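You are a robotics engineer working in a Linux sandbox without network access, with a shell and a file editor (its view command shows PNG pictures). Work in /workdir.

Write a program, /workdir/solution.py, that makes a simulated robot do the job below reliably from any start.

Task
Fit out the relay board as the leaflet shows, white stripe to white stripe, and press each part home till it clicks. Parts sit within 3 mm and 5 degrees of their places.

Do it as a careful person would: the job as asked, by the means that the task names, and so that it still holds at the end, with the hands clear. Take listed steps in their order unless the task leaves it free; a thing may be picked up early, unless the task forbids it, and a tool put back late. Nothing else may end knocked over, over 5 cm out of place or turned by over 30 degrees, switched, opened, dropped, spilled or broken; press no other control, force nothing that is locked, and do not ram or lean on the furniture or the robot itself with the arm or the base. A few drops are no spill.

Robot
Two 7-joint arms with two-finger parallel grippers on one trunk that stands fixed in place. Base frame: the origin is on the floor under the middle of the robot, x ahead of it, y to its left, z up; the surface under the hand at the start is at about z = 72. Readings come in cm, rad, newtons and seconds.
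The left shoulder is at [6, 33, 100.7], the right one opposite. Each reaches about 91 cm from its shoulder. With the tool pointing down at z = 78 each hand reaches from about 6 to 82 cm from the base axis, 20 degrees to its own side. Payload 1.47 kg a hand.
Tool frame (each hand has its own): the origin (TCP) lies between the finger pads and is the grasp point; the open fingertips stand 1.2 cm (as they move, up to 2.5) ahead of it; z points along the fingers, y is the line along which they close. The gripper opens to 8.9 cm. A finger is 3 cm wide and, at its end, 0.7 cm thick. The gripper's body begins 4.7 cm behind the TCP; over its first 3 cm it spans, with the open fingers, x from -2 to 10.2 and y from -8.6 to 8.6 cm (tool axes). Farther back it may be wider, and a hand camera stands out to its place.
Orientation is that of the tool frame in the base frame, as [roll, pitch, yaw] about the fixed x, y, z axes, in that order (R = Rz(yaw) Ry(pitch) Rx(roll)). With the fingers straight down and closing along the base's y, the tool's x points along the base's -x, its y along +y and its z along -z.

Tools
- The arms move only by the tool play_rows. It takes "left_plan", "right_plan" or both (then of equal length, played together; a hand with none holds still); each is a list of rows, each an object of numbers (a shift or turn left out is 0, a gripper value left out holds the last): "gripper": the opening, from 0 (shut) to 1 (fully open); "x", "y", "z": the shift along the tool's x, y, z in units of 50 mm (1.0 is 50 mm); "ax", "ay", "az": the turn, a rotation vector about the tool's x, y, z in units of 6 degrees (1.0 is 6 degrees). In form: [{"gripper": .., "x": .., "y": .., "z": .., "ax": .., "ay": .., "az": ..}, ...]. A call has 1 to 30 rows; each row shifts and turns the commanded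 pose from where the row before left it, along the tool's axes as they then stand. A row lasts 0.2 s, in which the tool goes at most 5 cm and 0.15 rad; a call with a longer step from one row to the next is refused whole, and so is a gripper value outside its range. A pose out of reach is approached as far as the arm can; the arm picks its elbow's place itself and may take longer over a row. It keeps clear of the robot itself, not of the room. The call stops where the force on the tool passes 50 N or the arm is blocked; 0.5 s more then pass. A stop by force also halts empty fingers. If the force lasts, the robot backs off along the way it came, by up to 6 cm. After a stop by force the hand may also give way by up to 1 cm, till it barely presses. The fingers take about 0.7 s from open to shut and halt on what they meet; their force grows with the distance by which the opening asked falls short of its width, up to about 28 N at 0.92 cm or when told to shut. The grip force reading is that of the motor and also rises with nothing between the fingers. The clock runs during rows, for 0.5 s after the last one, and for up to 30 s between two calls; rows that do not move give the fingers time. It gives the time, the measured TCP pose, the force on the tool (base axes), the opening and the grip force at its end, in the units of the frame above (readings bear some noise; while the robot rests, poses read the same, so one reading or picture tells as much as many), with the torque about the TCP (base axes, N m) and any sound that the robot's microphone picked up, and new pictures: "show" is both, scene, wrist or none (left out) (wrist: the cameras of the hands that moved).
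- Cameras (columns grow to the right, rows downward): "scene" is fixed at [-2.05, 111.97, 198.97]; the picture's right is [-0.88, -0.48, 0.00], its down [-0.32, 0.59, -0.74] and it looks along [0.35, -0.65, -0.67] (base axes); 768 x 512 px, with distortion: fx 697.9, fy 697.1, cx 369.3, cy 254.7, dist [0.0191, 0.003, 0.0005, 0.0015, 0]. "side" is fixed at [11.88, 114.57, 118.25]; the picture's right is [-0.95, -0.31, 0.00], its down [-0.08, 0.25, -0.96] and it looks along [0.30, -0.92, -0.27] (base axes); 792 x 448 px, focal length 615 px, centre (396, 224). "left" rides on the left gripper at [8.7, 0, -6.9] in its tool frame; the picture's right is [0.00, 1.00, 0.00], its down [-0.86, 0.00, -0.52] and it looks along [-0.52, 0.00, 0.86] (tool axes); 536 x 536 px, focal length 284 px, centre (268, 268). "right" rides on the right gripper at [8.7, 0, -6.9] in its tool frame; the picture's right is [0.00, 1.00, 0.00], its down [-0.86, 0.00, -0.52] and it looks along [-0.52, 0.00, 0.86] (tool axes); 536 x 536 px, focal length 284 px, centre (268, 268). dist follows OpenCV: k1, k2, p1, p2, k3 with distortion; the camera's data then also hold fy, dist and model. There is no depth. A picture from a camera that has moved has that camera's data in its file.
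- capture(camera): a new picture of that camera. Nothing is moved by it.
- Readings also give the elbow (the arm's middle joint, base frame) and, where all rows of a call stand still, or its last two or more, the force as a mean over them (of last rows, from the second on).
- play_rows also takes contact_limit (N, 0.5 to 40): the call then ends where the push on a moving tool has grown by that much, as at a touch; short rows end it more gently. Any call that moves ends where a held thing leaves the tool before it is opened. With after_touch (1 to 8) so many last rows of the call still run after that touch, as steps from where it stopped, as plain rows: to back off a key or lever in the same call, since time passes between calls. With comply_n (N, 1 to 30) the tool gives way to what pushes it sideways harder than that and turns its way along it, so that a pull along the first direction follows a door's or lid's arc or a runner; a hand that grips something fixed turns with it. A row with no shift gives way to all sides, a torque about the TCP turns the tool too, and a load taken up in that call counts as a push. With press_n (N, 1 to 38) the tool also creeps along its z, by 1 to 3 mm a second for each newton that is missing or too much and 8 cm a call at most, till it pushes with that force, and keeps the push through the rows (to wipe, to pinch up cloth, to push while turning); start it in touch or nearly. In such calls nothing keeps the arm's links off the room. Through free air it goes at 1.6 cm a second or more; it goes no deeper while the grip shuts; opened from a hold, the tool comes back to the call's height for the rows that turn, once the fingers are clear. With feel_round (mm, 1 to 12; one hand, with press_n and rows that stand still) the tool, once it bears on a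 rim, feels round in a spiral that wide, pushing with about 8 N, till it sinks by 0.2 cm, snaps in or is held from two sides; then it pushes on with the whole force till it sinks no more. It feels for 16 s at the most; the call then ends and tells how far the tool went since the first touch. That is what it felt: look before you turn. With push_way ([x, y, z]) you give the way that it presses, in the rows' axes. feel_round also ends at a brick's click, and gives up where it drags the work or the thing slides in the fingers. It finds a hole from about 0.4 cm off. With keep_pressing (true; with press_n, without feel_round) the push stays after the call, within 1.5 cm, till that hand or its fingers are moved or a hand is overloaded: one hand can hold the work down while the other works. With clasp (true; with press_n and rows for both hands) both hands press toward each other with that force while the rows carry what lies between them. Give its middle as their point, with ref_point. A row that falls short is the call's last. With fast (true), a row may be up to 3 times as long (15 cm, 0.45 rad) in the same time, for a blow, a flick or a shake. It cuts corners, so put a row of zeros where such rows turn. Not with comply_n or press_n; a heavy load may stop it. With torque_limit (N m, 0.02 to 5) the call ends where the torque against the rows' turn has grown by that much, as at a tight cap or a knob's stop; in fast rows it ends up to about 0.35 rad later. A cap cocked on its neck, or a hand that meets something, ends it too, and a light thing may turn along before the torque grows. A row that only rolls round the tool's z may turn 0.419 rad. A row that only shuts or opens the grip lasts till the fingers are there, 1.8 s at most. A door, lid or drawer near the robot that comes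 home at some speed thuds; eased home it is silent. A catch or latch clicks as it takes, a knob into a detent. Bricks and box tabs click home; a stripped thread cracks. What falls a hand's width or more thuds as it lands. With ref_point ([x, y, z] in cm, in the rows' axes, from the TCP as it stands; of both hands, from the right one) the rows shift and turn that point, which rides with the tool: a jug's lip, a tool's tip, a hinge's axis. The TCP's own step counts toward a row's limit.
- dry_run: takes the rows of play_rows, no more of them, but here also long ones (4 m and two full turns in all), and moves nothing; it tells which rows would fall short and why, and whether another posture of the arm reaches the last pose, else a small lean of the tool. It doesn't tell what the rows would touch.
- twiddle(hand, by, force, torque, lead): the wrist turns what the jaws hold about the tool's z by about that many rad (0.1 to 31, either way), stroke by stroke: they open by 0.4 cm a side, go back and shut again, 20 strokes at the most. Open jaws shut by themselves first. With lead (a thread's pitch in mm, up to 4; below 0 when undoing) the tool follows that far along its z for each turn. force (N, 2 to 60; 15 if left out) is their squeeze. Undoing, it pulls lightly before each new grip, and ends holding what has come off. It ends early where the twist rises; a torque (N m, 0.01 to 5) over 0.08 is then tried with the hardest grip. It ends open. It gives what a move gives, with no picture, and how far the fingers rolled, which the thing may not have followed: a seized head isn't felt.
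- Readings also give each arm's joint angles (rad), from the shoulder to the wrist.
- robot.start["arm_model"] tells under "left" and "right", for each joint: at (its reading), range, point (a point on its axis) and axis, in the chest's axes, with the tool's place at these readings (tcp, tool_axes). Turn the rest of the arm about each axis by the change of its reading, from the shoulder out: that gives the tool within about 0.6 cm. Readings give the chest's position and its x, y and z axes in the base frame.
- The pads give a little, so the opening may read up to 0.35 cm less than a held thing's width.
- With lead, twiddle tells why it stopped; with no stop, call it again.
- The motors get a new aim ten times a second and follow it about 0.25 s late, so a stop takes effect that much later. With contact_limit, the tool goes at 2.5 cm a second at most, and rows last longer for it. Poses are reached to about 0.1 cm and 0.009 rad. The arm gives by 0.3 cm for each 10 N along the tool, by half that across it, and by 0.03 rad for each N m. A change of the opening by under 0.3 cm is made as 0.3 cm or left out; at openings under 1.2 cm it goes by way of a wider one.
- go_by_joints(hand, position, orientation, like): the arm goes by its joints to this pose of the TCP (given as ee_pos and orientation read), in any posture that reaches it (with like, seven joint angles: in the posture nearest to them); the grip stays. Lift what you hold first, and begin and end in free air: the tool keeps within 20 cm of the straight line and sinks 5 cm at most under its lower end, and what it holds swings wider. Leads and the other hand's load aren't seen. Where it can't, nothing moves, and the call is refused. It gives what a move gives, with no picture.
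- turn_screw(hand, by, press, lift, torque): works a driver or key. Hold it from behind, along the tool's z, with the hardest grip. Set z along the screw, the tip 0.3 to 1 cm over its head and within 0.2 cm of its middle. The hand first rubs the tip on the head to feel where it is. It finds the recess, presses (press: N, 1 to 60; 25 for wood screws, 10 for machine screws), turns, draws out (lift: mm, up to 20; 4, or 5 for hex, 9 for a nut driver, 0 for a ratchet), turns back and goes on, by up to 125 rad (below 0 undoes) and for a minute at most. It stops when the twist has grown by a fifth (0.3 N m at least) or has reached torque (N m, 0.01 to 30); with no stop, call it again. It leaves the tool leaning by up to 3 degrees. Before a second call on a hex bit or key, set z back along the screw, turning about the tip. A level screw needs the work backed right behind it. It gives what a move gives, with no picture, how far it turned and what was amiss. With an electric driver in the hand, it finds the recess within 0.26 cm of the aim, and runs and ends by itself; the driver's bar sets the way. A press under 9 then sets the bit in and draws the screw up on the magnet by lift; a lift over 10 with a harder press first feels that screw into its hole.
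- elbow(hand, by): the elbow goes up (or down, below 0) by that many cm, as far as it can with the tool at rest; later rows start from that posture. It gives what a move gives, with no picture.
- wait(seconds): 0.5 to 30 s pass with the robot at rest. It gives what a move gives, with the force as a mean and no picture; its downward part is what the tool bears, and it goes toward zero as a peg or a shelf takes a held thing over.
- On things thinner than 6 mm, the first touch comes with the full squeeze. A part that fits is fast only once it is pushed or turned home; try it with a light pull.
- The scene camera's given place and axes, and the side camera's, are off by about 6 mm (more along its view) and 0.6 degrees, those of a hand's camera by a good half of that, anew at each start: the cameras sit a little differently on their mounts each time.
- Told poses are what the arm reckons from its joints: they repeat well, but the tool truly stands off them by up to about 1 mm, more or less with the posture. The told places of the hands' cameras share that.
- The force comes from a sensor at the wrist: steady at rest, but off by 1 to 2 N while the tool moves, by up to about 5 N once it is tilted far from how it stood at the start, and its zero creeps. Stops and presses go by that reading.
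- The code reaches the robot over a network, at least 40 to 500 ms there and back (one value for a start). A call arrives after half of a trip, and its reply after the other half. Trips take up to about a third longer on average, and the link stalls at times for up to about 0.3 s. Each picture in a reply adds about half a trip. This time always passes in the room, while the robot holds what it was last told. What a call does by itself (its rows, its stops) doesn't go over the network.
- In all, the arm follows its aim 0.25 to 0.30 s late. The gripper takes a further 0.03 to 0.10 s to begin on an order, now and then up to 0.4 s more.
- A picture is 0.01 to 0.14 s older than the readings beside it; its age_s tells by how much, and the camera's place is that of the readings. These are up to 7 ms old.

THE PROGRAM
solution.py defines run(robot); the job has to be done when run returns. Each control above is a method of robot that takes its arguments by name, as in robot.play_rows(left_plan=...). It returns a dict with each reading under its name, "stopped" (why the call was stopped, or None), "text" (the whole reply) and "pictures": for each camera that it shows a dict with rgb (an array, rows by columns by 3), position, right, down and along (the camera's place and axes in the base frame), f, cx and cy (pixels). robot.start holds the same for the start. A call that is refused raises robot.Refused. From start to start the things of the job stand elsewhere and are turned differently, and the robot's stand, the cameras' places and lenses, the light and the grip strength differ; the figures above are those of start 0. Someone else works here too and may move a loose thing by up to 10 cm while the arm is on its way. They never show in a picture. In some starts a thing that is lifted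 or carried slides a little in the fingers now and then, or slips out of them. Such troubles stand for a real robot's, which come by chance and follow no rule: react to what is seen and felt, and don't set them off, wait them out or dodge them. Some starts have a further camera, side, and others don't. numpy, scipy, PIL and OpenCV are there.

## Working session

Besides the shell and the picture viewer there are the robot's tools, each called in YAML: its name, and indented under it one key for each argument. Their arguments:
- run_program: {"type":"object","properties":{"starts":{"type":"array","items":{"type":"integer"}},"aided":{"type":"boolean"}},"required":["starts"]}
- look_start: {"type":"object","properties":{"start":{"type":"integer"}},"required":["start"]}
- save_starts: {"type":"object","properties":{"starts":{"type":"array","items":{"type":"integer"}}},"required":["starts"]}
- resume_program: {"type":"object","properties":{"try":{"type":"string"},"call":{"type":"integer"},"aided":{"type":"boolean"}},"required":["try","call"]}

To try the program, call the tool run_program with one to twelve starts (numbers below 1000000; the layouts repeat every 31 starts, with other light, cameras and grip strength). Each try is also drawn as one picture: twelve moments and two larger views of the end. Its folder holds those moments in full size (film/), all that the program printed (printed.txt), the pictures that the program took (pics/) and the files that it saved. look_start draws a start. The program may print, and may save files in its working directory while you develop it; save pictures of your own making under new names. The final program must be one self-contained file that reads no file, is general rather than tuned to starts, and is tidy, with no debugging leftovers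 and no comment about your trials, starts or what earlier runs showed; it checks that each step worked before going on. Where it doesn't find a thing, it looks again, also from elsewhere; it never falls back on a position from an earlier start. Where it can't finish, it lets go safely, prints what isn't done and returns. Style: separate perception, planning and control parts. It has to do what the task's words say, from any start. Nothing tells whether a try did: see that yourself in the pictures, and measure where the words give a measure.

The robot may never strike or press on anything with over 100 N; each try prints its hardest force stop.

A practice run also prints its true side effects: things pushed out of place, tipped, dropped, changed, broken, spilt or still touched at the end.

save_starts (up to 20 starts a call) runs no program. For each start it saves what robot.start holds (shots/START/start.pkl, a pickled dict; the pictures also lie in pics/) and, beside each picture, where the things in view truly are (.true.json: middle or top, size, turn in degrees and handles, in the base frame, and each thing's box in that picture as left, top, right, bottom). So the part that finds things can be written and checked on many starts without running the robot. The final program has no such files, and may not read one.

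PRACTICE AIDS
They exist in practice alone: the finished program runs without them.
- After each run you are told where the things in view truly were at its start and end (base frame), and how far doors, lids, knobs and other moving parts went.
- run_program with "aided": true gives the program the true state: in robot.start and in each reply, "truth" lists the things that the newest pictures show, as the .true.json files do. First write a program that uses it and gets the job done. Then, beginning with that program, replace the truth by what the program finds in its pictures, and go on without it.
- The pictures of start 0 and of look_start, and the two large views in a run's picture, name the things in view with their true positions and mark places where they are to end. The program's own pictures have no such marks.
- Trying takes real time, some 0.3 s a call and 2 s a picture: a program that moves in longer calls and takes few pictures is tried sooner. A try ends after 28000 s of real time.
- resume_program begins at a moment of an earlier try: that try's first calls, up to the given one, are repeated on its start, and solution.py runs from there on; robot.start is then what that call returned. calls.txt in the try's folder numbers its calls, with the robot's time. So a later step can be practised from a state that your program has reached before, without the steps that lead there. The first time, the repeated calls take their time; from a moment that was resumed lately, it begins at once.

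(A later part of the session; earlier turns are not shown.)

```bash
cd /workdir/dev; python build.py; (timeout 550 python t17.py '*' > /tmp/t17.txt 2>&1 &) ; cat src/a_geometry.py src/b_models.py src/c_vision.py
```

```text
"""Fits out the relay board: red relay, three blue relays, terminal block, fuse, capacitor.

The parts lie on their sides. One hand picks a part up by the pin end of its body and passes it
to the other, which takes it by the top, lines it up with its socket in the wrist camera and
presses it home. Lengths are in cm, forces in N, poses are 4 x 4 matrices.
"""
import copy
import functools
import heapq
import itertools
import operator
import re
from collections import namedtuple

import cv2
import numpy as np
from scipy import ndimage
from scipy.optimize import least_squares
from scipy.spatial.transform import Rotation

# ======================================================================================
# Geometry
# ======================================================================================

X, Y, Z = np.eye(3)
SIGNS = np.array(list(itertools.product((-1.0, 1.0), repeat=3)))
Box = namedtuple("Box", "pose half paint")


def unit(v):
    return v / np.maximum(np.linalg.norm(v, axis=-1, keepdims=True), 1e-9)


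def frame(rotation=np.eye(3), position=(0, 0, 0)):
    pose = np.zeros(np.broadcast_shapes(np.shape(rotation)[:-2], np.shape(position)[:-1]) + (4, 4))
    pose[..., :3, :3], pose[..., :3, 3], pose[..., 3, 3] = rotation, position, 1
    return pose


def shift(*position):
    return frame(position=np.ravel(position))


def turn(axis, degrees):
    return frame(Rotation.from_rotvec(np.multiply.outer(np.radians(degrees), axis)).as_matrix())


def twist(vector):
    """The pose for a shift and a rotation vector, given as six numbers."""
    return frame(Rotation.from_rotvec(vector[..., 3:]).as_matrix(), vector[..., :3])


def untwist(pose):
    turned = Rotation.from_matrix(pose[..., :3, :3]).as_rotvec()
    return np.concatenate([pose[..., :3, 3], turned], -1)


def inverse(pose):
    back = np.swapaxes(pose[..., :3, :3], -1, -2)
    return frame(back, -(back @ pose[..., :3, 3:])[..., 0])


def carry(pose, points):
    """Points given in a pose's frame, in the outer frame. Several poses give several sets."""
    origin = pose[..., :3, 3] if pose.ndim == 2 else pose[..., None, :3, 3]
    return points @ np.swapaxes(pose[..., :3, :3], -1, -2) + origin


def apart(a, b):
    """Distance and angle in degrees between two poses."""
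    step = untwist(inverse(a) @ b)
    return np.linalg.norm(step[:3]), np.degrees(np.linalg.norm(step[3:]))


def between(a, b, share):
    return a @ twist(share * untwist(inverse(a) @ b))


def span(x, y, z, paint=None):
    """The box between the given limits."""
    limits = np.array([x, y, z], float)
    return Box(shift(limits.mean(1)), np.abs(limits[:, 1] - limits[:, 0]) / 2, paint)


def placed(pose, boxes, grow=0.0):
    return [Box(pose @ b.pose, b.half + grow, b.paint) for b in boxes]


def box_distance(box, points):
    """Signed distance of points from a box."""
    beyond = np.abs(carry(inverse(box.pose), points)) - box.half
    return np.linalg.norm(np.maximum(beyond, 0), axis=-1) + np.minimum(beyond.max(-1), 0)


def box_skin(box, pitch):
    """Points all over a box's surface."""
    axes = [np.linspace(-1, 1, int(np.ceil(2 * h / pitch)) + 1) for h in box.half]
    grid = np.stack(np.meshgrid(*axes), -1).reshape(-1, 3)
    return carry(box.pose, grid[np.abs(grid).max(1) == 1] * box.half)


def cast(eye, rays, box):
    """How many ray lengths from the eye each ray enters the box; infinite where it misses."""
    start = carry(inverse(box.pose), eye)
    ray = rays @ box.pose[:3, :3] + 1e-9
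    a, b = (-box.half - start) / ray, (box.half - start) / ray
    enter, leave = np.minimum(a, b).max(-1), np.maximum(a, b).min(-1)
    return np.where((enter < leave) & (leave > 0), enter, np.inf)


def hidden(points, eye, boxes):
    """Which points have a box between them and the eye."""
    return np.any([cast(eye, points - eye, box) < 1 for box in boxes], 0)


def box_gap(relative, half_a, half_b):
    """The widest gap that a plane leaves between two boxes; relative is b's pose in a's frame."""
    axes, offset = relative[:, :3, :3], relative[:, :3, 3]
    spread = np.abs(axes)
    offset_b = (axes * offset[..., None]).sum(1)
    gaps = [np.abs(offset) - half_a - (spread * half_b[:, None]).sum(2),
            np.abs(offset_b) - half_b - (spread * half_a[..., None]).sum(1)]
    for i in range(3):
        j, k = (i + 1) % 3, (i + 2) % 3
        reach = half_a[:, [j]] * spread[:, k] + half_a[:, [k]] * spread[:, j]
        reach += np.roll(half_b, 1, 1) * np.roll(spread[:, i], -1, 1)
        reach += np.roll(half_b, -1, 1) * np.roll(spread[:, i], 1, 1)
        distance = np.abs(offset[:, [k]] * axes[:, j] - offset[:, [j]] * axes[:, k])
        sine = np.hypot(axes[:, j], axes[:, k])
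        gaps.append(np.where(sine > 0.05, (distance - reach) / np.maximum(sine, 0.05), -np.inf))
    return np.max(gaps, (0, 2))


def clearance(poses, boxes, obstacles, enough=3.0):
    """For each pose, the gap between the boxes that ride on it and the obstacles, up to enough."""
    riding = poses[:, None] @ np.array([b.pose for b in boxes])
    halves = np.array([b.half for b in boxes])
    least, middles = np.full(len(poses), float(enough)), riding[..., :3, 3]
    if not len(poses):
        return least
    radii, hubs = np.linalg.norm(halves, axis=1) + enough, middles.mean(0)
    strays = np.linalg.norm(middles - hubs, axis=-1).max(0)
    for obstacle in obstacles:
        if (box_distance(obstacle, hubs) > radii + strays).all():
            continue
        pose, box = np.nonzero(box_distance(obstacle, middles) < radii)
        if len(pose):
            relative = inverse(obstacle.pose) @ riding[pose, box]
            np.minimum.at(least, pose, box_gap(relative, obstacle.half[None], halves[box]))
    return least


def climb(score, guesses, spread, rng, rounds=7, size=300):
    """Random search for the pose near the guesses that scores best; spread is six numbers."""
    poses, scores = guesses, score(guesses)
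    for scale in np.geomspace(1, 0.06, rounds):
        best = np.argsort(-scores)[:10]
        moves = twist(rng.normal(size=(size, 6)) * scale * np.array(spread))
        fresh = poses[rng.choice(best, size)] @ moves
        poses, scores = np.r_[poses[best], fresh], np.r_[scores[best], score(fresh)]
    return poses[scores.argmax()], scores.max()


def ground_grid(x, y, z, pitch):
    """A level grid of points between the given limits."""
    axes = np.meshgrid(np.arange(*x, pitch), np.arange(*y, pitch), indexing="ij")
    return np.stack(np.broadcast_arrays(*axes, z), -1)


def segment(start, end, pitch=0.25, inset=0.1):
    """Rows of (point, direction) along a straight edge."""
    start, end = np.array(start, float), np.array(end, float)
    count = max(1, round(np.linalg.norm(end - start) / pitch))
    share = inset + (1 - 2 * inset) * (np.arange(count)[:, None] + 0.5) / count
    return np.c_[start + share * (end - start), np.tile(unit(end - start), (count, 1))]


def rectangle(x, y, z, pitch=0.25, inset=0.1):
    """The edges of a level rectangle, counter-clockwise."""
    corners = [(x[1], y[1], z), (x[0], y[1], z), (x[0], y[0], z), (x[1], y[0], z)]
    return np.concatenate([segment(corners[i - 1], corners[i], pitch, inset) for i in range(4)])

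# ======================================================================================
# What the things look like
# ======================================================================================

HANDS = ("left", "right")
OTHER = {"left": "right", "right": "left"}
TABLE_GUESS = 72.0
WORK_AREA = ((20, 95), (-75, 55))
PARTS_RANGE = 50.0
FULL_OPEN = 8.88
PAD_HALF = 1.5

# The board's frame lies level with the socket tops; x points to the sockets' white stripes.
SOCKET_HEIGHT = 2.65
SOCKET_HALF = 1.654
PCB_LEVEL = -1.55
SOCKETS = {"MAIN": (3.3, 8.1), "COIL 1": (3.3, 2.7), "COIL 2": (3.3, -2.7), "COIL 3": (3.3, -8.1),
           "24 V IN": (-3.3, 6.8), "FUSE": (-3.3, 0.0), "4700 uF": (-3.3, -6.8)}
LEAFLET_ORDER = [("red relay", "MAIN"), ("blue relay", "COIL 1"), ("blue relay", "COIL 2"),
                 ("blue relay", "COIL 3"), ("terminal block", "24 V IN"), ("fuse", "FUSE"),
                 ("capacitor", "4700 uF")]
PCB_X, PCB_Y = (-7.25, 7.75), (-11.5, 11.5)
BOARD = [span((-7.7, 8.3), (-13.5, 13.5), (-SOCKET_HEIGHT, -2.25), "grey"),
         span(PCB_X, PCB_Y, (PCB_LEVEL - 0.16, PCB_LEVEL), "pcb")]
BOARD += [span((x - SOCKET_HALF, x + SOCKET_HALF), (y - SOCKET_HALF, y + SOCKET_HALF),
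               (PCB_LEVEL, 0), "socket") for x, y in SOCKETS.values()]
GREY_SPOTS = np.array([(x - 1.2, y - 1, 0) for x, y in SOCKETS.values()])

# The holders' and the leaflet's frames lie on the table, the leaflet's at the middle of its foot.
HOLDER = span((-6.25, 6.25), (-5.5, 5.5), (0, 1.6), "holder")
LEAFLET_SLOPE = turn(Y, 27)
LEAFLET, = placed(LEAFLET_SLOPE, [span((0, 14), (-21, 21), (0, 30), "clutter")])
CLUTTER_HEIGHT = 7.0


def board_outline():
    """Rows of (point, direction, sign); the sign is 1 where the left side is the brighter."""
    rows = [(rectangle(PCB_X, PCB_Y, PCB_LEVEL, 1.2), 0)]
    for name, (x, y) in SOCKETS.items():
        across = (y - SOCKET_HALF, y + SOCKET_HALF)
        rows.append((rectangle((x - SOCKET_HALF, x + SOCKET_HALF), across, 0, 0.6), 0))
        if name != "FUSE":
            rows.append((rectangle((x + 1.26, x + 1.632), (y - 1.318, y + 1.318), 0.01, 0.45), 1))
    return np.concatenate([np.c_[edge, np.full(len(edge), sign)] for edge, sign in rows])


BOARD_OUTLINE = board_outline()


def fingertip(width):
    """How far the fingertips stand ahead of the TCP at this opening."""
    return np.sqrt(5.5 ** 2 - (width / 2 - 0.8935) ** 2) - 3.004


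def finger_boxes(width):
    tip, inner, boxes = fingertip(width), width / 2, []
    for half, y, z in ((PAD_HALF, (inner, inner + 0.7), (tip - 3.7, tip)),
                       (0.9, (inner + 0.7, inner + 1.4), (tip - 3.7, tip - 0.75)),
                       (1.5, (inner + 0.4, inner + 2.2), (tip - 5.0, tip - 3.7)),
                       (1.7, (inner + 0.2, inner + 3.6), (tip - 6.4, tip - 5.0)),
                       (1.9, (inner * 0.7, max(6.4, inner + 4.1)), (-9.0, tip - 6.4))):
        boxes += [span((-half, half), np.multiply(side, y), z, "hand") for side in (1, -1)]
    return boxes


HAND_BODY = [span((-2.0, 2.0), (-5.2, 5.2), (-7.0, -4.7), "hand"),
             span((-3.75, 3.75), (-5.2, 5.2), (-15.0, -7.0), "hand"),
             span((-6.0, -3.75), (-1.8, 1.8), (-15.0, -8.3), "hand")]
HAND_CAMERA = span((3.75, 11.2), (-2.4, 2.4), (-11.0, -4.7), "hand")


def hand_boxes(width):
    return finger_boxes(width) + HAND_BODY + [HAND_CAMERA]


def pad_outline():
    """Edges of the open fingers that stand out in the hand's own camera."""
    y, z = FULL_OPEN / 2, fingertip(FULL_OPEN)
    edges = np.r_[segment((-1.1, y + 0.068, z), (1.0, y + 0.068, z)),
                  segment((-1.5, y + 0.028, z - 3.0), (-1.5, y + 0.028, z - 0.4)),
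                  segment((1.5, y + 0.62, z - 0.123), (1.5, y + 0.3, z - 0.123), 0.1),
                  segment((1.5, y + 0.763, z - 0.9), (1.5, y + 0.763, z - 0.1))]
    return np.c_[np.r_[edges, edges * [1, -1, 1, 1, -1, 1]], np.zeros(2 * len(edges))]


BLADE_LENGTH = 1.1
BODY, GREY = 0, 1


class Kind:
    """A kind of part. Its frame lies in the body's middle; z points to its top, x to its stripe.

    half is the body's half size. Blades are (x, y, half size in x, half size in y). rolls are the
    turns about z that leave the body as it is, which only the stripe tells apart. covers is how
    much of the body the pads take at the pin end and at the top. From these follow the hull that
    has to keep clear, and the edges, the coloured skin and the stripe that pictures show.
    """

    def __init__(self, name, paint, half, blades, rolls, covers, **details):
        self.name, self.paint, self.half, self.covers = name, paint, np.array(half), covers
        self.rolls, self.round, self.rocks = np.array(rolls), len(rolls) > 4, "rim" in details
        x, y, self.top = half
        below = (-self.top - BLADE_LENGTH, -self.top)
        self.blades = [span((a - dx, a + dx), (b - dy, b + dy), below, "part")
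                       for a, b, dx, dy in blades]
        self.hull = [Box(np.eye(4), self.half, "part")]
        self.edges, self.skin = [], []
        if self.round:
            self.shape_can(**details)
        else:
            self.shape_block(**details)
        for blade in self.blades:
            self.add_box(blade, GREY, 0.25)
        self.edges, self.skin = np.concatenate(self.edges), np.concatenate(self.skin)
        self.boxes = self.hull + self.blades
        self.corners = np.concatenate([carry(b.pose, SIGNS * b.half) for b in self.boxes])
        points = np.concatenate([box_skin(box, 0.3) for box in self.boxes])
        outer = np.min([box_distance(box, points) for box in self.hull], 0) > -0.02
        self.surface = points[outer][np.unique(np.round(points[outer] * 6), True, axis=0)[1]]

    def add_edges(self, edges, sign=0):
        self.edges.append(np.c_[edges, np.full(len(edges), sign)])

    def add_skin(self, points, normals, area, paint):
        """Rows of (point, normal times area, paint)."""
        self.skin.append(np.c_[points, np.broadcast_to(normals * area, points.shape),
                               np.full(len(points), paint)])

    def add_box(self, box, paint, pitch=0.4, lids=(1, -1)):
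        faces = [(axis, side) for axis in (0, 1) for side in (1, -1)] + [(2, side) for side in lids]
        for axis, side in faces:
            area = 4 * np.prod(np.delete(box.half, axis))
            if area > 0.2:
                counts = np.ceil(2 * box.half / pitch)
                axes = [(2 * np.arange(n) + 1) / n - 1 for n in counts]
                axes[axis] = [side]
                grid = np.stack(np.meshgrid(*axes), -1).reshape(-1, 3) * box.half
                normal = side * np.eye(3)[axis]
                self.add_skin(carry(box.pose, grid), normal, area / len(grid), paint)
        corners = carry(box.pose, SIGNS * box.half)
        for i, j in itertools.combinations(range(8), 2):
            along = np.nonzero(SIGNS[i] != SIGNS[j])[0]
            if len(along) == 1 and box.half[along[0]] > 0.15:
                if along[0] == 2 or SIGNS[i, 2] in lids or SIGNS[i, 2] > 0:
                    self.add_edges(segment(corners[i], corners[j], 0.22))

    def shape_block(self, stripe=None, base=0.0, rim=None):
        x, y, top = self.half
        shoulder = top - (rim[2] if rim else 0)
        self.add_box(span((-x, x), (-y, y), (base - top, shoulder)), BODY,
                     lids=[1] * (not rim) + [-1] * (not base))
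        if base:
            self.add_box(span((-x, x), (-y, y), (-top, base - top)), GREY, lids=[-1])
        if rim:
            self.hull.append(span((-rim[0], rim[0]), (-rim[1], rim[1]), (shoulder, top), "part"))
            self.add_box(self.hull[-1], BODY)
        self.stripe = np.zeros((0, 6))
        if stripe:
            across, along = stripe[:2], (-stripe[2], stripe[2])
            self.add_edges(rectangle(across, along, top, 0.22), 1)
            line = segment((np.mean(across), along[0], top), (np.mean(across), along[1], top), 0.2)
            self.stripe = np.c_[line[:, :3], np.tile(Z, (len(line), 1))]

    def shape_can(self, stripe, chamfer, disc):
        radius, _, top = self.half
        facet = np.array([radius * np.cos(np.pi / 16), radius * np.sin(np.pi / 16), top])
        self.hull = [Box(turn(Z, angle), facet, "part") for angle in np.arange(0, 180, 22.5)]
        out = turn(Z, np.arange(5, 360, 10))[:, :3, 0]
        for ring, z, sign in ((radius, -top, 0), (radius - chamfer, top - chamfer, 0),
                              (disc, top, 1)):
            self.add_edges(np.c_[ring * out + z * Z, np.cross(Z, out)], sign)
        for ring, z, area in ((0.4 * radius, -top, 0.2), (0.8 * radius, -top, 0.39),
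                              (radius, top, 0.15)):
            self.add_skin(ring * out[::3] + z * Z, np.sign(z) * Z, area, GREY)
        for z in np.linspace(-0.9, 0.9, 10) * top:
            self.add_skin(radius * out[::2] + z * Z, out[::2], 4 * np.pi * radius * top / 180, GREY)
        for side in (1, -1):
            foot = radius * turn(Z, side * stripe)[:3, 0]
            ends = [foot - top * Z, foot + (top - 3 * chamfer) * Z, foot * disc / radius + top * Z]
            self.add_edges(segment(*ends[:2][::side], 0.25), 1)
            self.add_edges(segment(*[end + chamfer * Z for end in ends[1:][::side]], 0.1, 0.2), 1)
        out = turn(Z, np.linspace(-0.85, 0.85, 7) * stripe)[:, :3, 0]
        on_side = [np.c_[radius * out + z * top * Z, out] for z in (-0.6, 0, 0.6)]
        on_top = np.c_[(radius + disc) / 2 * out + top * Z, unit(out / 3 + Z)]
        self.stripe = np.concatenate(on_side + [on_top])

    def nearest(self, pose, expected):
        """The pose or, for a part without a stripe, its twin if that is more as expected."""
        twins = [pose] if len(self.stripe) else pose @ turn(Z, self.rolls)
        return min(twins, key=lambda twin: apart(twin, expected)[1])

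    def outline(self, eye):
        """The edges that show from an eye given in the part's frame."""
        core = placed(np.eye(4), self.hull, -0.1 if self.round else -0.015)
        edges = self.edges[~hidden(self.edges[:, :3], eye, core)]
        radius, distance = self.half[0], np.hypot(*eye[:2])
        if not self.round or distance < 1.5 * radius:
            return edges
        angles = np.arctan2(eye[1], eye[0]) + np.array([1, -1]) * np.arccos(radius / distance)
        feet = radius * turn(Z, np.degrees(angles))[:, :3, 0]
        sides = np.concatenate([segment(p - self.top * Z, p + self.top * Z, 0.2) for p in feet])
        return np.r_[edges, np.c_[sides, np.zeros(len(sides))]]


RELAY = dict(half=(1.38, 1.38, 1.34), rolls=(0, 90, 180, 270), covers=(1.2, 1.1), base=0.25,
             stripe=(0.72, 1.2, 1.2),
             blades=[(0.87, 0, 0.04, 0.315), (0, 0.84, 0.315, 0.04), (0, -0.84, 0.315, 0.04),
                     (-0.7, 0, 0.315, 0.04)])
KINDS = {kind.name: kind for kind in (
    Kind("red relay", "red", **RELAY),
    Kind("blue relay", "blue", **RELAY),
    Kind("terminal block", "green", (0.725, 1.293, 1.045), rolls=(0, 180), covers=(0.8, 0.9),
         blades=[(0.27, 0, 0.04, 0.2), (-0.15, 0.8, 0.2, 0.04), (-0.15, -0.8, 0.2, 0.04)],
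         stripe=(0.38, 0.64, 1.17)),
    Kind("fuse", "yellow", (0.4, 1.44, 1.085), rolls=(0, 180), covers=(0.9, 0.9),
         blades=[(0, 0.8, 0.04, 0.4), (0, -0.8, 0.04, 0.4)], rim=(0.595, 1.48, 0.38)),
    Kind("capacitor", "grey", (1.49, 1.49, 1.99), rolls=range(0, 360, 4), covers=(2.0, 1.6),
         blades=[(0, 0.5, 0.25, 0.04), (0, -0.6, 0.04, 0.25)],
         stripe=27, chamfer=0.06, disc=1.175))}
# ======================================================================================
# Perception: pictures and edge fitting
# ======================================================================================

# From this row down, a wrist picture shows the hand's own body.
PALM_ROW = 450
# The distance of a held part, judged by its size, comes out a little long and is this uncertain.
RANGE_BIAS, RANGE_DOUBT = 0.08, 0.09
# A paint's direction among the tints (red against green, blue against green), and its depth.
PAINTS = {"red": ((0.99, -0.15), 0.45, 9), "blue": ((-0.62, 0.78), 0.22, 9),
          "yellow": ((0.15, -0.99), 0.48, 9), "green": ((-0.84, -0.54), 0.22, 9),
          "brown": ((0.74, -0.67), 0.09, 0.55)}


class Camera:
    """A wrist camera: the correction of its told place, and the tint it gives to grey things."""

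    def __init__(self):
        self.mount = np.eye(4)
        self.tint = np.zeros(3, np.float32)


class View:
    """One wrist picture, with the hands as they stood when it was taken."""

    def __init__(self, hand, camera, picture, tools, widths):
        self.hand, self.camera, self.raw, self.tool = hand, camera, picture["rgb"], tools[hand]
        axes = np.c_[picture["right"], picture["down"], picture["along"]]
        self.told = frame(Rotation.from_matrix(axes).as_matrix(), picture["position"])
        self.focal = picture["f"]
        self.centre = np.array([picture["cx"], picture["cy"]]) - 0.5
        self.size = np.array([self.raw.shape[1], PALM_ROW])
        self.hands = placed(tools[hand], finger_boxes(widths[hand]))
        self.hands += placed(tools[OTHER[hand]], hand_boxes(widths[OTHER[hand]]))

    @property
    def pose(self):
        return self.told @ self.camera.mount

    @property
    def eye(self):
        return self.pose[:3, 3]

    def pixels(self, seen):
        """Where points given in the camera's frame fall in the picture."""
        return self.centre + self.focal * seen[..., :2] / np.maximum(seen[..., 2:], 0.3)

    def project(self, points):
        return self.pixels(carry(inverse(self.pose), points))

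    def at_depth(self, seen, expected):
        """A seen point, slid along its ray to the distance of an expected one."""
        ray = unit(seen - self.eye)
        return seen + ray * ((expected - seen) @ ray)

    def ranged(self, seen, expected, doubts):
        """The likeliest point on a seen one's ray, given where it is expected and how surely."""
        ray = unit(seen - self.eye)
        pull, seen = ray / doubts ** 2, seen - RANGE_BIAS * ray
        if np.linalg.norm(np.cross(expected - seen, ray)) > 0.5:
            return seen
        return seen + ray * (pull @ (expected - seen)) / (pull @ ray + RANGE_DOUBT ** -2)

    def inside(self, pixels, margin=0):
        return ((pixels >= margin) & (pixels < self.size - margin)).all(-1)

    def colours(self):
        """Red and blue against green, and brightness, all on a log scale."""
        smooth = blurred(self.raw[:PALM_ROW].astype(np.float32), 0.8)
        red, green, blue = cv2.split(np.log(smooth + 6))
        return np.dstack([red - green, blue - green, (red + green + blue) / 3]) - self.camera.tint

    def silhouette(self, boxes, grow=0.0):
        """Mask of the pixels that the boxes cover."""
        canvas = np.zeros(self.size[::-1], np.uint8)
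        for box in placed(inverse(self.pose), boxes, grow):
            seen = box_skin(box, 6.0)
            corners = self.pixels(seen[seen[:, 2] > 0.5])
            if len(corners) > 2:
                hull = cv2.convexHull(np.clip(corners * 8, -3e4, 3e4).astype(np.int32))
                cv2.fillConvexPoly(canvas, hull, 1, shift=3)
        return canvas > 0


def blurred(image, width):
    return cv2.GaussianBlur(image, (0, 0), width)


def lookup(image, pixels, smooth=cv2.INTER_LINEAR):
    """An image's values at the given pixels; zero outside."""
    flat = pixels.reshape(len(pixels), -1, 2).astype(np.float32)
    return cv2.remap(image, flat, None, smooth).reshape(pixels.shape[:-1] + image.shape[2:])


def likeness(colours, paint):
    """How well colours suit a paint, from 0 to 1."""
    red, blue = colours[..., 0], colours[..., 1]
    if paint == "grey":
        return np.clip((0.27 - np.hypot(red, blue)) / 0.13, 0, 1)
    (a, b), least, most = PAINTS[paint]
    depth, aside = a * red + b * blue, np.abs(a * blue - b * red)
    margin = np.min([depth - least, most - depth, 0.07 + 0.35 * depth - aside], 0)
    return np.clip(0.5 + margin / 0.1, 0, 1)


def find_edges(view, pixels, along, sign, reach):
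    """Offset and strength of the best edge across each given bit of outline."""
    across = np.c_[along[:, 1], -along[:, 0]]
    steps = np.arange(-reach - 1.5, reach + 1.51, 0.25)
    line = pixels[:, None] + steps[:, None] * across[:, None]
    image = view.raw.astype(np.float32)
    profile = sum(lookup(image, line + k * along[:, None], cv2.INTER_CUBIC) for k in (-1, 0, 1)) / 3
    slope = 4 * ndimage.gaussian_filter1d(profile, 2.5, axis=1, order=1)
    height = np.where(sign[:, None] == 0, np.linalg.norm(slope, axis=2),
                      np.maximum(0, slope.sum(2) / 1.73 * sign[:, None]))
    middle, steps = height[:, 1:-1], steps[1:-1]
    peak = (middle > height[:, :-2]) & (middle >= height[:, 2:]) & (np.abs(steps) <= reach)
    merit = np.where(peak, np.sqrt(middle) * np.exp(-(steps / reach) ** 2), 0)
    best, rows = merit.argmax(1), np.arange(len(pixels))
    a, b, c = (height[rows, best + k] for k in range(3))
    offset = steps[best] + 0.125 * (a - c) / np.minimum(a - 2 * b + c, -1e-6)
    contrast = b / (3.0 + 0.04 * profile[rows, best + 1].mean(1))
    return across, offset, np.where(merit.max(1) > 0, np.clip(contrast - 0.5, 0, 1), 0)


def edge_equations(view, pose, outline, reach):
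    """For each bit of outline in view: its change with the pose, its offset and its weight."""
    seen_from = inverse(view.pose) @ pose
    seen = carry(seen_from, outline[:, :3])
    pixels = view.pixels(seen)
    along = view.pixels(seen + 0.01 * outline[:, 3:6] @ seen_from[:3, :3].T) - pixels
    usable = view.inside(pixels, reach + 3) & (seen[:, 2] > 2)
    usable &= np.linalg.norm(along, axis=1) * seen[:, 2] > 0.002 * view.focal
    if not usable.any():
        return np.zeros((0, 6)), np.zeros((0, 2)), np.zeros(0), np.zeros(0)
    outline, seen, pixels, along = (each[usable] for each in (outline, seen, pixels, unit(along)))
    across, offset, weight = find_edges(view, pixels, along, outline[:, 6], reach)
    ray = np.c_[across, -(across * seen[:, :2]).sum(1) / seen[:, 2]] * view.focal / seen[:, 2:]
    push = ray @ seen_from[:3, :3]
    change = np.c_[push, np.cross(outline[:, :3], push)]
    return change, across * view.focal / seen[:, 2:], offset, weight


Fit = namedtuple("Fit", "pose information support")


def fit_edges(pose, views, outline_of, reaches, leeway, play=0.04):
    """Moves a model till its outline lies on the pictures' edges.

    outline_of(view, pose) gives the bits in sight. leeway is how far the pose may be off, as six
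    numbers; play is how far each picture's told place may be. support is the share of the
    outline that ends on an edge.
    """
    start, slips = pose, np.zeros(2 * len(views))
    prior = 1 / np.r_[leeway, np.full(len(slips), play if len(views) > 1 else 1e-4)] ** 2
    for reach in reaches:
        blocks = []
        for i, view in enumerate(views):
            outline = outline_of(view, pose)
            change, slide, offset, weight = edge_equations(view, pose, outline, reach)
            spread = np.zeros((len(offset), len(slips)))
            spread[:, 2 * i:2 * i + 2] = slide
            blocks.append(np.c_[change, spread, offset, weight])
        table = np.concatenate(blocks)
        change, offset, weight = table[:, :-2], table[:, -2], table[:, -1]
        gone = np.r_[untwist(inverse(start) @ pose), np.zeros(len(slips))]
        step = np.r_[np.zeros(6), slips]
        for scale in np.geomspace(reach, max(0.4, reach / 4), 4):
            trust = weight / (1 + ((offset - change @ step) / scale) ** 2) ** 2 / 0.7 ** 2
            information = change.T @ (change * trust[:, None]) + np.diag(prior)
            step = np.linalg.solve(information, change.T @ (trust * offset) - prior * gone)
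        pose, slips = pose @ twist(step[:6]), step[6:]
    hits = weight * np.exp(-((offset - change @ step) / 0.9) ** 2)
    return Fit(pose, information[:6, :6], hits.sum() / max(len(hits), 20))
```

```bash
cd /workdir/dev; cat src/d_room.py src/e_parts.py
```

```text
# ======================================================================================
# Perception: the board, the cameras' true places and the rest of the table
# ======================================================================================


def pattern_score(views, pattern, blur):
    """A function that tells how well poses of a pattern match the views, up to about 1.

    A pattern has rows of a point, how green it is and how much brighter than its surroundings.
    """
    cues = []
    for view in views:
        red, blue, bright = cv2.split(view.colours())
        is_open = np.float32(~view.silhouette(view.hands, 0.15))
        green = np.clip(8 * np.minimum(-red - 0.11, 0.05 - blue), -1, 1)
        around = blurred(bright * is_open, 4 * blur) / (blurred(is_open, 4 * blur) + 1e-3)
        brighter = np.clip(2 * (bright - around), -1, 1)
        cues.append(blurred(np.dstack([green * is_open, brighter * is_open]), blur))

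    def score(poses):
        points = carry(poses, pattern[:, :3])
        seen = sum(lookup(cue, view.project(points)) for view, cue in zip(views, cues))
        return (seen * pattern[:, 3:]).sum((1, 2)) / np.abs(pattern[:, 3:]).sum() / len(views)

    return score


def board_pattern():
    """The green board with its grey sockets and their white stripes."""
    flat = ground_grid((-9.0, 9.6), (-13.5, 13.6), PCB_LEVEL, 0.9).reshape(-1, 3)
    off_socket = np.min([box_distance(b, flat) for b in BOARD[2:]], 0) > 0.6
    on_pcb = box_distance(BOARD[1], flat) < 0.01
    rows = [np.c_[flat, 2.0 * on_pcb - 1, 0 * on_pcb][off_socket]]
    for name, (x, y) in SOCKETS.items():
        for dx, dy in itertools.product((-1.446, -0.7, 0.6, 1.446), (-1.1, -0.4, 0.4, 1.1)):
            bright = 2 * np.sign(dx) if abs(dx) > 1 and name != "FUSE" else 0
            rows.append([[x + dx, y + dy, 0, -2, bright]])
    return np.concatenate(rows)


def rim_pattern(inside, outside):
    """The pattern of a bright thing on the table, from points in and round its outline."""
    return np.concatenate([np.c_[points, np.tile([0, sign / len(points)], (len(points), 1))]
                           for points, sign in ((inside, 1), (outside, -1))])


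def fit_board(view, pose, reaches, cover=()):
    """The board's pose as one picture shows it; cover lists boxes that may stand in the way."""
    def outline_of(view, pose):
        boxes = placed(pose, BOARD[2:], -0.02) + placed(np.eye(4), view.hands + list(cover), 0.15)
        return BOARD_OUTLINE[~hidden(carry(pose, BOARD_OUTLINE[:, :3]), view.eye, boxes)]

    return fit_edges(pose, [view], outline_of, reaches, [1, 1, 1, 0.02, 0.02, 0.05])


def sight_board(view, guesses, spread, rng):
    """The fit of the board near the best of the guesses, or None."""
    score = pattern_score([view], board_pattern(), 1.5)
    pose, match = max((climb(score, guess[None], spread, rng) for guess in guesses),
                      key=lambda found: found[1])
    fit = fit_board(view, pose, (4, 3, 2, 1.5))
    return fit if match > 0.25 and fit.support > 0.5 else None


def find_board(view, rng):
    """The board's pose from one picture, or None."""
    grid = ground_grid(*WORK_AREA, TABLE_GUESS + SOCKET_HEIGHT + PCB_LEVEL, 0.5)
    green = likeness(view.colours(), "green")
    share = ndimage.uniform_filter(lookup(green, view.project(grid)), 32)
    for _ in range(3):
        x, y, _ = grid[np.unravel_index(share.argmax(), share.shape)]
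        guesses = shift(x, y, TABLE_GUESS + SOCKET_HEIGHT) @ turn(Z, np.arange(0, 360, 90))
        fit = sight_board(view, guesses, [1.5, 2.5, 0.2, 0, 0, 0.25], rng)
        if fit:
            return fit.pose
        share[np.hypot(grid[..., 0] - x, grid[..., 1] - y) < 12] = 0
    return None


def sight_fingers(views):
    """The fit of a hand's open fingers in the mean of its pictures, which blurs all else."""
    mean = copy.copy(views[0])
    mean.raw = np.mean([view.raw for view in views], 0)
    leeway = [1, 1, 1, 0.03, 0.03, 0.03]
    return fit_edges(mean.tool, [mean], lambda view, pose: pad_outline(), (7, 4, 2), leeway)


def calibrate(views, board, rng):
    """Sets the cameras' mounts and tints from their views of the board; returns its pose."""
    sightings, cameras = [], {view.hand: view.camera for view in views}

    def note(view, fit, truly):
        seen = inverse(view.pose) @ fit.pose
        lever = np.eye(6)
        lever[:3, 3:] = np.cross(np.eye(3), inverse(seen)[:3, 3])
        arm_error = lever @ np.diag([0.04] * 3 + [0.001] * 3) ** 2 @ lever.T
        weight = np.linalg.cholesky(np.linalg.inv(np.linalg.inv(fit.information) + arm_error)).T
        sightings.append((view, seen, weight, truly))

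    def unpack(x):
        mounts = dict(zip(cameras, twist(x[4:].reshape(-1, 6))))
        return shift(x[:3]) @ turn(Z, np.degrees(x[3])), mounts

    def misfit(x):
        board, mounts = unpack(x)
        rows = [weight @ untwist(inverse(view.told @ mounts[view.hand] @ seen) @ truly(board))
                for view, seen, weight, truly in sightings]
        play = x[4:].reshape(-1, 6) / ([0.4] * 3 + [0.007] * 3)
        return np.r_[np.ravel(rows), play.ravel(), (x[2] - SOCKET_HEIGHT - TABLE_GUESS) / 0.04]

    for hand, camera in cameras.items():
        own, greys = [view for view in views if view.hand == hand], []
        fingers = sight_fingers(own)
        if fingers.support > 0.7:
            note(own[0], fingers, lambda board, tool=own[0].tool: tool)
        for view in own:
            fit = sight_board(view, [board], [0.5, 0.5, 0.3, 0, 0, 0.01], rng)
            if fit:
                note(view, fit, lambda board: board)
                tops = view.project(carry(fit.pose, GREY_SPOTS))
                greys += list(lookup(view.colours(), tops[None])[0, view.inside(tops, 3)])
        if greys:
            camera.tint = camera.tint + np.float32(np.median(greys, 0) * [1, 1, 0])
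    start = np.r_[untwist(board)[[0, 1, 2, 5]], np.zeros(6 * len(cameras))]
    board, mounts = unpack(least_squares(misfit, start, loss="soft_l1", f_scale=2).x)
    for hand, camera in cameras.items():
        camera.mount = mounts[hand]
    return board


def find_leaflet(views, board, rng):
    """The pose of the leaflet that stands behind the board."""
    def border(grow):
        foot = [(-min(grow, 0), y, 0) for y in np.linspace(-19, 19, 14)]
        sides = [(0, side * (21 + grow), z) for side in (1, -1) for z in np.linspace(1.5, 9, 7)]
        points = carry(LEAFLET_SLOPE, np.array([(0, y, x) for x, y, _ in foot] + sides))
        points[:len(foot), 0] -= max(grow, 0)
        return points

    score = pattern_score(views, rim_pattern(border(-0.6), border(0.8)), 2.0)
    places = ground_grid((9, 24), (-18, 18), -SOCKET_HEIGHT, 1.0).reshape(-1, 3)
    guesses = board @ frame(position=places)
    return climb(score, guesses, [0.8, 2, 0, 0, 0, 0.06], rng)[0]


def find_holders(views, board, rng):
    """The poses of the white blocks on both sides of the board."""
    x, y, top = HOLDER.half * [1, 1, 2]
    inside = rectangle((0.7 - x, x - 0.7), (0.7 - y, y - 0.7), top, 1.5)[:, :3]
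    outside = rectangle((-x - 1.3, x + 1.3), (-y - 1.3, y + 1.3), 0.5, 1.5)[:, :3]
    score = pattern_score(views, rim_pattern(inside, outside), 3.0)
    outline = rectangle((-x, x), (-y, y), top, 0.7)
    outline = np.c_[outline, np.ones(len(outline))]

    def outline_of(view, pose):
        return outline[~hidden(carry(pose, outline[:, :3]), view.eye, view.hands)]

    holders = []
    for across in ((16, 34), (-34, -16)):
        places = ground_grid((-14, 6), across, -SOCKET_HEIGHT, 1.5).reshape(-1, 3)
        guesses = board @ frame(position=places)
        pose, _ = climb(score, guesses, [1, 1, 0, 0, 0, 0.15], rng)
        fit = fit_edges(pose, views, outline_of, (6, 3, 2), [1, 1, 1e-3, 1e-4, 1e-4, 0.1])
        if fit.support > 0.4:
            holders.append(fit.pose)
    return holders
# ======================================================================================
# Perception: the parts
# ======================================================================================

SURFACES = ("table", "grey", "pcb", "socket", "holder", "clutter", "hand", "part")
PLAIN_STRIPE = 0.15
COLOUR_BINS = (np.array([-1.5, -2.0, 1.5]), np.array([0.03, 0.03, 0.12]), (100, 100, 36))


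class Evidence:
    """What a picture's pixels say for something standing in front of the known things."""

    def __init__(self, view, known, table, place=None, radius=7.0):
        self.view, self.low, high = view, np.zeros(2, int), view.size
        if place is not None:
            middle = view.project(place)
            reach = radius * view.focal / np.linalg.norm(place - view.eye)
            self.low = np.clip(middle - reach, 0, view.size - 8).astype(int)
            high = np.clip(middle + reach, self.low + 8, view.size).astype(int)
        self.window = window = np.s_[self.low[1]:high[1], self.low[0]:high[0]]
        pixels = np.stack(np.meshgrid(*map(np.arange, self.low, high)), -1)
        rays = np.dstack([(pixels - view.centre) / view.focal, np.ones(pixels.shape[:2])])
        rays = rays @ view.pose[:3, :3].T
        self.depth = (view.eye[2] - table) / np.maximum(-rays[..., 2], 1e-3)
        surface = np.zeros(self.depth.shape, int)
        for box in known + view.hands:
            covered = np.nonzero(view.silhouette([box])[window])
            depth = cast(view.eye, rays[covered], box)
            nearer = depth < self.depth[covered]
            covered = covered[0][nearer], covered[1][nearer]
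            self.depth[covered], surface[covered] = depth[nearer], SURFACES.index(box.paint)
        self.colours = view.colours()[window]
        self.novelty = np.zeros(surface.shape, np.float32)
        for index in np.unique(surface):
            self.novelty[surface == index] = rarity(self.colours[surface == index])

    def support(self, paint):
        """From -1 where a pixel isn't of this paint to 1 where it is and the background isn't."""
        return likeness(self.colours, paint) * (1 + self.novelty) - 1

    def edges(self):
        """Each pixel's edge as a vector up to 1 long, at twice the angle of the edge's run."""
        image = blurred(self.view.raw[self.window].astype(np.float32), 0.8)
        down, across = np.gradient(image, axis=(0, 1)) / (3 + 0.04 * image.mean(2, keepdims=True))
        field = ((down - 1j * across) ** 2).sum(2) / (1 + (down ** 2 + across ** 2).sum(2))
        return ndimage.gaussian_filter(field, 1.0)

    def read(self, points):
        """Rows and columns of the points' pixels, and whether each point is in sight."""
        seen = carry(inverse(self.view.pose), points)
        pixels = np.rint(self.view.pixels(seen) - self.low).astype(int)
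        kept = np.clip(pixels, 0, np.array(self.depth.shape[::-1]) - 1)
        at = kept[..., 1], kept[..., 0]
        in_front = (seen[..., 2] > 2) & (seen[..., 2] < self.depth[at] + 0.4)
        return at, in_front & (kept == pixels).all(-1)


def rarity(colours):
    """Near 1 for the colours that few of the given ones share."""
    low, step, shape = COLOUR_BINS
    bins = np.clip((colours - low) / step, 0, np.array(shape) - 1).astype(int)
    bins -= bins.min(0)
    counts = np.zeros(bins.max(0) + 1, np.float32)
    np.add.at(counts, tuple(bins.T), 1 / (len(bins) * step.prod()))
    density = ndimage.gaussian_filter(counts, (0.8, 0.8, 1.5), mode="constant")[tuple(bins.T)]
    return 1 / (1 + (density / 15) ** 2)


def part_score(kind, evidences):
    """A function that gives, for poses of a part, the area that it explains in each picture."""
    layers = [np.dstack([e.support(kind.paint), e.support("grey")]) for e in evidences]
    points, normals, paints = kind.skin[:, :3], kind.skin[:, 3:6], kind.skin[:, 6].astype(int)
    below = points[:, 2] < -kind.top - 0.01

    def score(poses):
        total, world = [], carry(poses, points)
        for evidence, layer in zip(evidences, layers):
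            eye = carry(inverse(poses), evidence.view.eye[None])
            rays = unit(eye - points)
            area = np.maximum(0, (rays * normals).sum(-1))
            rise = (-kind.top - points[below, 2:]) / np.maximum(rays[:, below, 2:], 1e-3)
            through = points[below, :2] + rise * rays[:, below, :2]
            area[:, below] *= 2 * (np.abs(through) > kind.half[:2]).any(-1)
            at, in_sight = evidence.read(world)
            total.append((area * in_sight * layer[(*at, paints)]).sum(1))
        return np.array(total)

    return score


def vote(kind, evidences, grid, allowed, count):
    """The likeliest places of a part on a grid of points, from how it looks in several views."""
    total, seen = 0, 1.0
    for evidence in evidences:
        at, in_sight = evidence.read(grid)
        total = total + in_sight * np.maximum(evidence.support(kind.paint)[at], 0)
        seen = seen + in_sight
    share = total / seen
    width = 0.55 * np.sqrt(kind.half[1] * kind.top) / 0.5
    blob = ndimage.gaussian_filter(share, (0, width, width))
    blob -= 0.7 * ndimage.gaussian_filter(share, (0, 3 * width, 3 * width))
    blob, places = blob * allowed, []
    while len(places) < count and blob.max() > 0.06:
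        places.append(grid[np.unravel_index(blob.argmax(), blob.shape)])
        blob[np.linalg.norm(grid[..., :2] - places[-1][:2], axis=-1) < 2.5] = 0
    return places


def visible_outline(kind, pose, view, known):
    outline = kind.outline(carry(inverse(pose), view.eye))
    cover = [box for box in known + view.hands if box.paint != "pcb"]
    return outline[~hidden(carry(pose, outline[:, :3]), view.eye, cover)]


def fit_part(kind, pose, views, known, reaches, leeway=(0.5, 0.5, 0.5, 0.15, 0.15, 0.15)):
    return fit_edges(pose, views, lambda view, pose: visible_outline(kind, pose, view, known),
                     reaches, leeway)


def pad_frame(kind, pose, closing):
    """A frame in a pinched part whose y is square to the two faces that lie on the pads."""
    x, y, _ = closing @ pose[:3, :3]
    roll = np.degrees(np.arctan2(-x, y))
    return turn(Z, roll if kind.round else 90 * np.round(roll / 90))


def settled(kind, pose, tool):
    """The pose that a part takes when the pads of this tool shut on it."""
    closing = tool[:3, 1]
    across = (pose @ pad_frame(kind, pose, closing))[:3, 1]
    squared = Rotation.align_vectors(closing, across)[0].as_matrix() @ pose[:3, :3]
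    return frame(squared, pose[:3, 3] + closing * ((tool - pose)[:3, 3] @ closing))


def fit_pinched(kind, pose, tool, views):
    """Fits a part that lies flat on both pads; one with a narrow rim may rock between them."""
    pads = pad_frame(kind, pose, tool[:3, 1])

    def outline_of(view, pose):
        outline = visible_outline(kind, pose @ inverse(pads), view, [])
        return np.c_[outline[:, :3] @ pads[:3, :3], outline[:, 3:6] @ pads[:3, :3], outline[:, 6]]

    start = frame(settled(kind, pose, tool)[:3, :3], pose[:3, 3]) @ pads
    leeway = [0.3, 0.3, 0.3, 0.03 if kind.rocks else 0.004, 0.03, 0.05 if kind.round else 0.003]
    fit = fit_edges(start, views, outline_of, (2.5, 2, 1.5), leeway)
    return fit._replace(pose=fit.pose @ inverse(pads))


def find_stripe(kind, pose, evidences):
    """The pose turned so that x points to the white stripe, and how plainly the stripe shows.

    That is below zero where a stripe ought to be in sight and isn't there.
    """
    if not len(kind.stripe):
        return pose, 0.0
    poses = pose @ turn(Z, kind.rolls)
    points = carry(poses, kind.stripe[:, :3])
    normals = kind.stripe[:, 3:] @ np.swapaxes(poses[:, :3, :3], 1, 2)
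    whites, weights = [], []
    for evidence in evidences:
        at, in_sight = evidence.read(points)
        facing = (unit(evidence.view.eye - points) * normals).sum(-1)
        weight = in_sight * np.clip(4 * facing - 0.8, 0, 1)
        red, blue, bright = np.moveaxis(evidence.colours[at], -1, 0)
        white = bright - (red + blue) / 3 + np.minimum(np.minimum(red, blue), 0)
        whites.append(white - (white * weight).sum(0) / (weight.sum(0) + 1e-6))
        weights.append(weight)
    white, weight = np.hstack(whites), np.hstack(weights)
    total = weight.sum(1) + 2
    mean = (white * weight).sum(1) / total
    whiteness = mean - 0.6 * np.sqrt(((white - mean[:, None]) ** 2 * weight).sum(1) / total)
    best = whiteness.argmax()
    away = np.abs((kind.rolls - kind.rolls[best] + 180) % 360 - 180) > 45
    lead = whiteness[best] - whiteness[away].max()
    due = 0.4 * min(weight.sum(1).min() / len(kind.stripe), 1)
    return (poses[best] if lead > PLAIN_STRIPE else pose), lead - due


Sighting = namedtuple("Sighting", "pose support convincing merit")
QUARTER_TURNS = frame(Rotation.create_group("O").as_matrix())
RESTING_TURNS = (turn(Z, np.arange(0, 360, 15))[:, None] @ np.r_[
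    turn(Y, 90) @ turn(Z, np.arange(0, 360, 90)), turn(Y, np.array([0, 180]))]).reshape(-1, 4, 4)
NUDGE = np.array([0.3, 0.3, 0.3, 0.1, 0.1, 0.1])
# How far a held part is likely to be from where it is expected, in the base's axes.
SLIDING = np.array([0.08, 0.08, 0.25])
merit = operator.attrgetter("merit")


class Finder:
    """Finds the pose of a part that is near a place in some views."""

    def __init__(self, kind, place, views, known, table, rng):
        self.kind, self.views, self.known, self.table, self.rng = kind, views, known, table, rng
        self.evidences = [Evidence(view, known, table, place) for view in views]
        self.areas = part_score(kind, self.evidences)

    def sunk(self, poses):
        """How far the part would reach into the table."""
        return np.maximum(0, self.table - 0.1 - carry(poses, self.kind.corners)[..., 2].min(-1))

    def score(self, poses):
        return self.areas(poses).mean(0) - 5 * self.sunk(poses)

    def improve(self, guesses, nudges, rounds, size):
        return climb(self.score, guesses, nudges * NUDGE, self.rng, rounds, size)

    def polish(self, pose):
        """The sighting that results from laying the outline on the edges near a pose."""
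        scale = min(view.focal / np.linalg.norm(view.eye - pose[:3, 3]) for view in self.views)
        wide = float(np.clip(round(0.35 * scale), 3, 8))
        pose = fit_part(self.kind, pose, self.views, self.known, (wide, 0.7 * wide)).pose
        for reaches in ((3.5, 2.5), (2, 1.5)):
            pose, stripe = find_stripe(self.kind, pose, self.evidences)
            pose, _, support = fit_part(self.kind, pose, self.views, self.known, reaches)
        fill = self.areas(pose[None])[:, 0] / (4 * self.kind.half[1] * self.kind.top)
        painted = fill.mean() > 0.3
        needed = 0.48 if painted and fill.min() > 0.1 else 0.6 if painted or stripe > 0.45 else 0.75
        doubt = max(0, self.sunk(pose) - 0.3) + 2 * max(0, -stripe)
        convincing = support > needed and doubt < 0.4
        # Shadows look much like a grey part, so that paint counts for less.
        worth = support + fill.mean() * (0.3 if self.kind.paint == "grey" else 1)
        return Sighting(pose, support, convincing, worth - doubt + 0.5 * convincing)

    def near(self, pose):
        """The sighting near a known pose."""
        found, _ = self.improve(pose[None], 1, 6, 120)
        return max(map(self.polish, (pose, found)), key=merit)

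    def anyhow(self, place, *earlier):
        """The sighting near a place, whichever way the part lies; earlier ones take part."""
        guesses = shift(place) @ RESTING_TURNS
        guesses = frame(position=self.rng.normal(size=(len(guesses), 3)) * 0.5) @ guesses
        pose, _ = self.improve(guesses, 2, 5, 120)
        rivals = np.r_[pose @ QUARTER_TURNS, shift(pose[:3, 3]) @ RESTING_TURNS]
        axes = rivals[:, :3, 2]
        sector = np.round(np.arctan2(axes[:, 1], axes[:, 0]) * 4 / np.pi) % 8
        sector = np.where(np.abs(axes[:, 2]) > 0.7, 9 + np.sign(axes[:, 2]), sector)
        firsts = [self.improve(rivals[sector == each], 1, 3, 60) for each in set(sector)]
        firsts.sort(key=lambda found: -found[1])
        finals = [self.improve(found[None], 0.7, 4, 80)[0] for found, _ in firsts[:3]]
        sightings = [*earlier, *map(self.polish, finals)]
        best = max(sightings, key=merit)
        flips = [self.reversed(seen.pose) for seen in sightings if seen.support >= best.support]
        return max(best, *flips, key=merit)

    def reversed(self, pose):
        """The sighting with the top where a pose has the pins."""
        flips = pose @ turn(X, 180) @ turn(Z, self.kind.rolls)
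        tries = 1 if self.kind.round else len(flips)
        return max(map(self.polish, flips[np.argsort(-self.score(flips))[:tries]]), key=merit)

    def slides(self, pose, tool, swing):
        """The poses whose outlines match best, of those that sliding between the pads leads to."""
        moves = ground_grid((-1.8, 1.8), (-1.2, 2.1), 0, 0.12) @ tool[:3, [0, 2, 1]].T
        turned = turn(tool[:3, 1], np.arange(-swing, swing + 1, 5)) @ pose
        turned[:, :3, 3] = pose[:3, 3]
        matched, counted = np.zeros((2, len(turned), *moves.shape[:2]))
        for evidence in self.evidences:
            view, edges = evidence.view, evidence.edges()
            for i, each in enumerate(turned):
                outline = self.kind.outline(carry(inverse(each), view.eye))
                points = carry(each, outline[:, :3])
                ahead = carry(each, outline[:, :3] + 0.01 * outline[:, 3:6])
                run = unit(view.project(ahead) - view.project(points)) @ [1, -1j]
                at, in_sight = evidence.read(points + moves[:, :, None])
                matched[i] += (in_sight * (edges[at] * run ** 2).real).sum(-1)
                counted[i] += in_sight.sum(-1)
        match = matched / (counted + 20)
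        peaks = np.argwhere(match == ndimage.maximum_filter(match, 3))
        highest = peaks[np.argsort(-match[tuple(peaks.T)])[:6]]
        return [shift(moves[j, k]) @ turned[i] for i, j, k in highest]

    def pinched(self, expected, tool):
        """The pose of a part in the fingers of a tool, by the first view above all, or None."""
        kind, views, place = self.kind, self.views, expected[:3, 3]
        # The fewer the views, the more it counts that a pose is as expected.
        habit = 1.0 if len(views) == 1 else 0.25

        def rating(fit):
            tilt, distance = np.linalg.norm((fit.pose - expected)[:3, 2:], axis=0)
            return fit.support - habit * (min(tilt, 0.15) + 0.25 * max(distance - 0.3, 0))

        def fits_of(sighting):
            seen = kind.nearest(sighting.pose, expected)
            askew = Fit(seen, None, sighting.support - 0.15 * habit)
            return [fit_pinched(kind, seen, tool, views), askew]

        starts = [shift(aside * tool[:3, 1] - drop * Z) @ expected
                  for aside in (-0.1, 0.1) for drop in (-0.2, 0, 0.2, 0.4, 0.6)]
        starts += self.slides(settled(kind, expected, tool), tool, 20 if len(views) == 1 else 50)
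        fits = [fit_pinched(kind, start, tool, views) for start in starts]
        fit = max(fits + fits_of(self.near(expected)), key=rating)
        if fit.support < 0.5:
            rivals = fits_of(self.anyhow(place)) + fits_of(self.reversed(fit.pose))
            fit = max([fit] + rivals, key=rating)
        starts = [find_stripe(kind, fit.pose, self.evidences)[0]]
        if kind.round:
            starts += list(fit.pose @ turn(Z, np.array([-18, -12, -6, 6, 12, 18])))
        fit = max([fit] + [fit_pinched(kind, start, tool, views) for start in starts], key=rating)
        if fit.support < 0.35:
            return None
        if len(views) > 1:
            return fit_part(kind, fit.pose, views[:1], [], (2, 1.5), [0.05] * 3 + [0.003] * 3).pose
        return frame(fit.pose[:3, :3], views[0].ranged(fit.pose[:3, 3], place, SLIDING))


def best_views(views, place, known, count):
    """Near views, from different sides, in which nothing known hides a place."""
    around = place + np.r_[np.eye(3), -np.eye(3)[:2]]
    worth, chosen = np.zeros(len(views)), []
    for i, view in enumerate(views):
        in_sight = ~hidden(around, view.eye, known + view.hands)
        in_sight &= view.inside(view.project(around), 8)
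        worth[i] = in_sight.mean() ** 3 / np.linalg.norm(view.eye - place)
    rays = unit(np.array([view.eye for view in views]) - place)
    while len(chosen) < count and worth.max() > 0.002:
        chosen.append(worth.argmax())
        worth *= np.minimum(1, np.linalg.norm(rays - rays[chosen[-1]], axis=1) / 0.6)
    return [views[i] for i in chosen]
```

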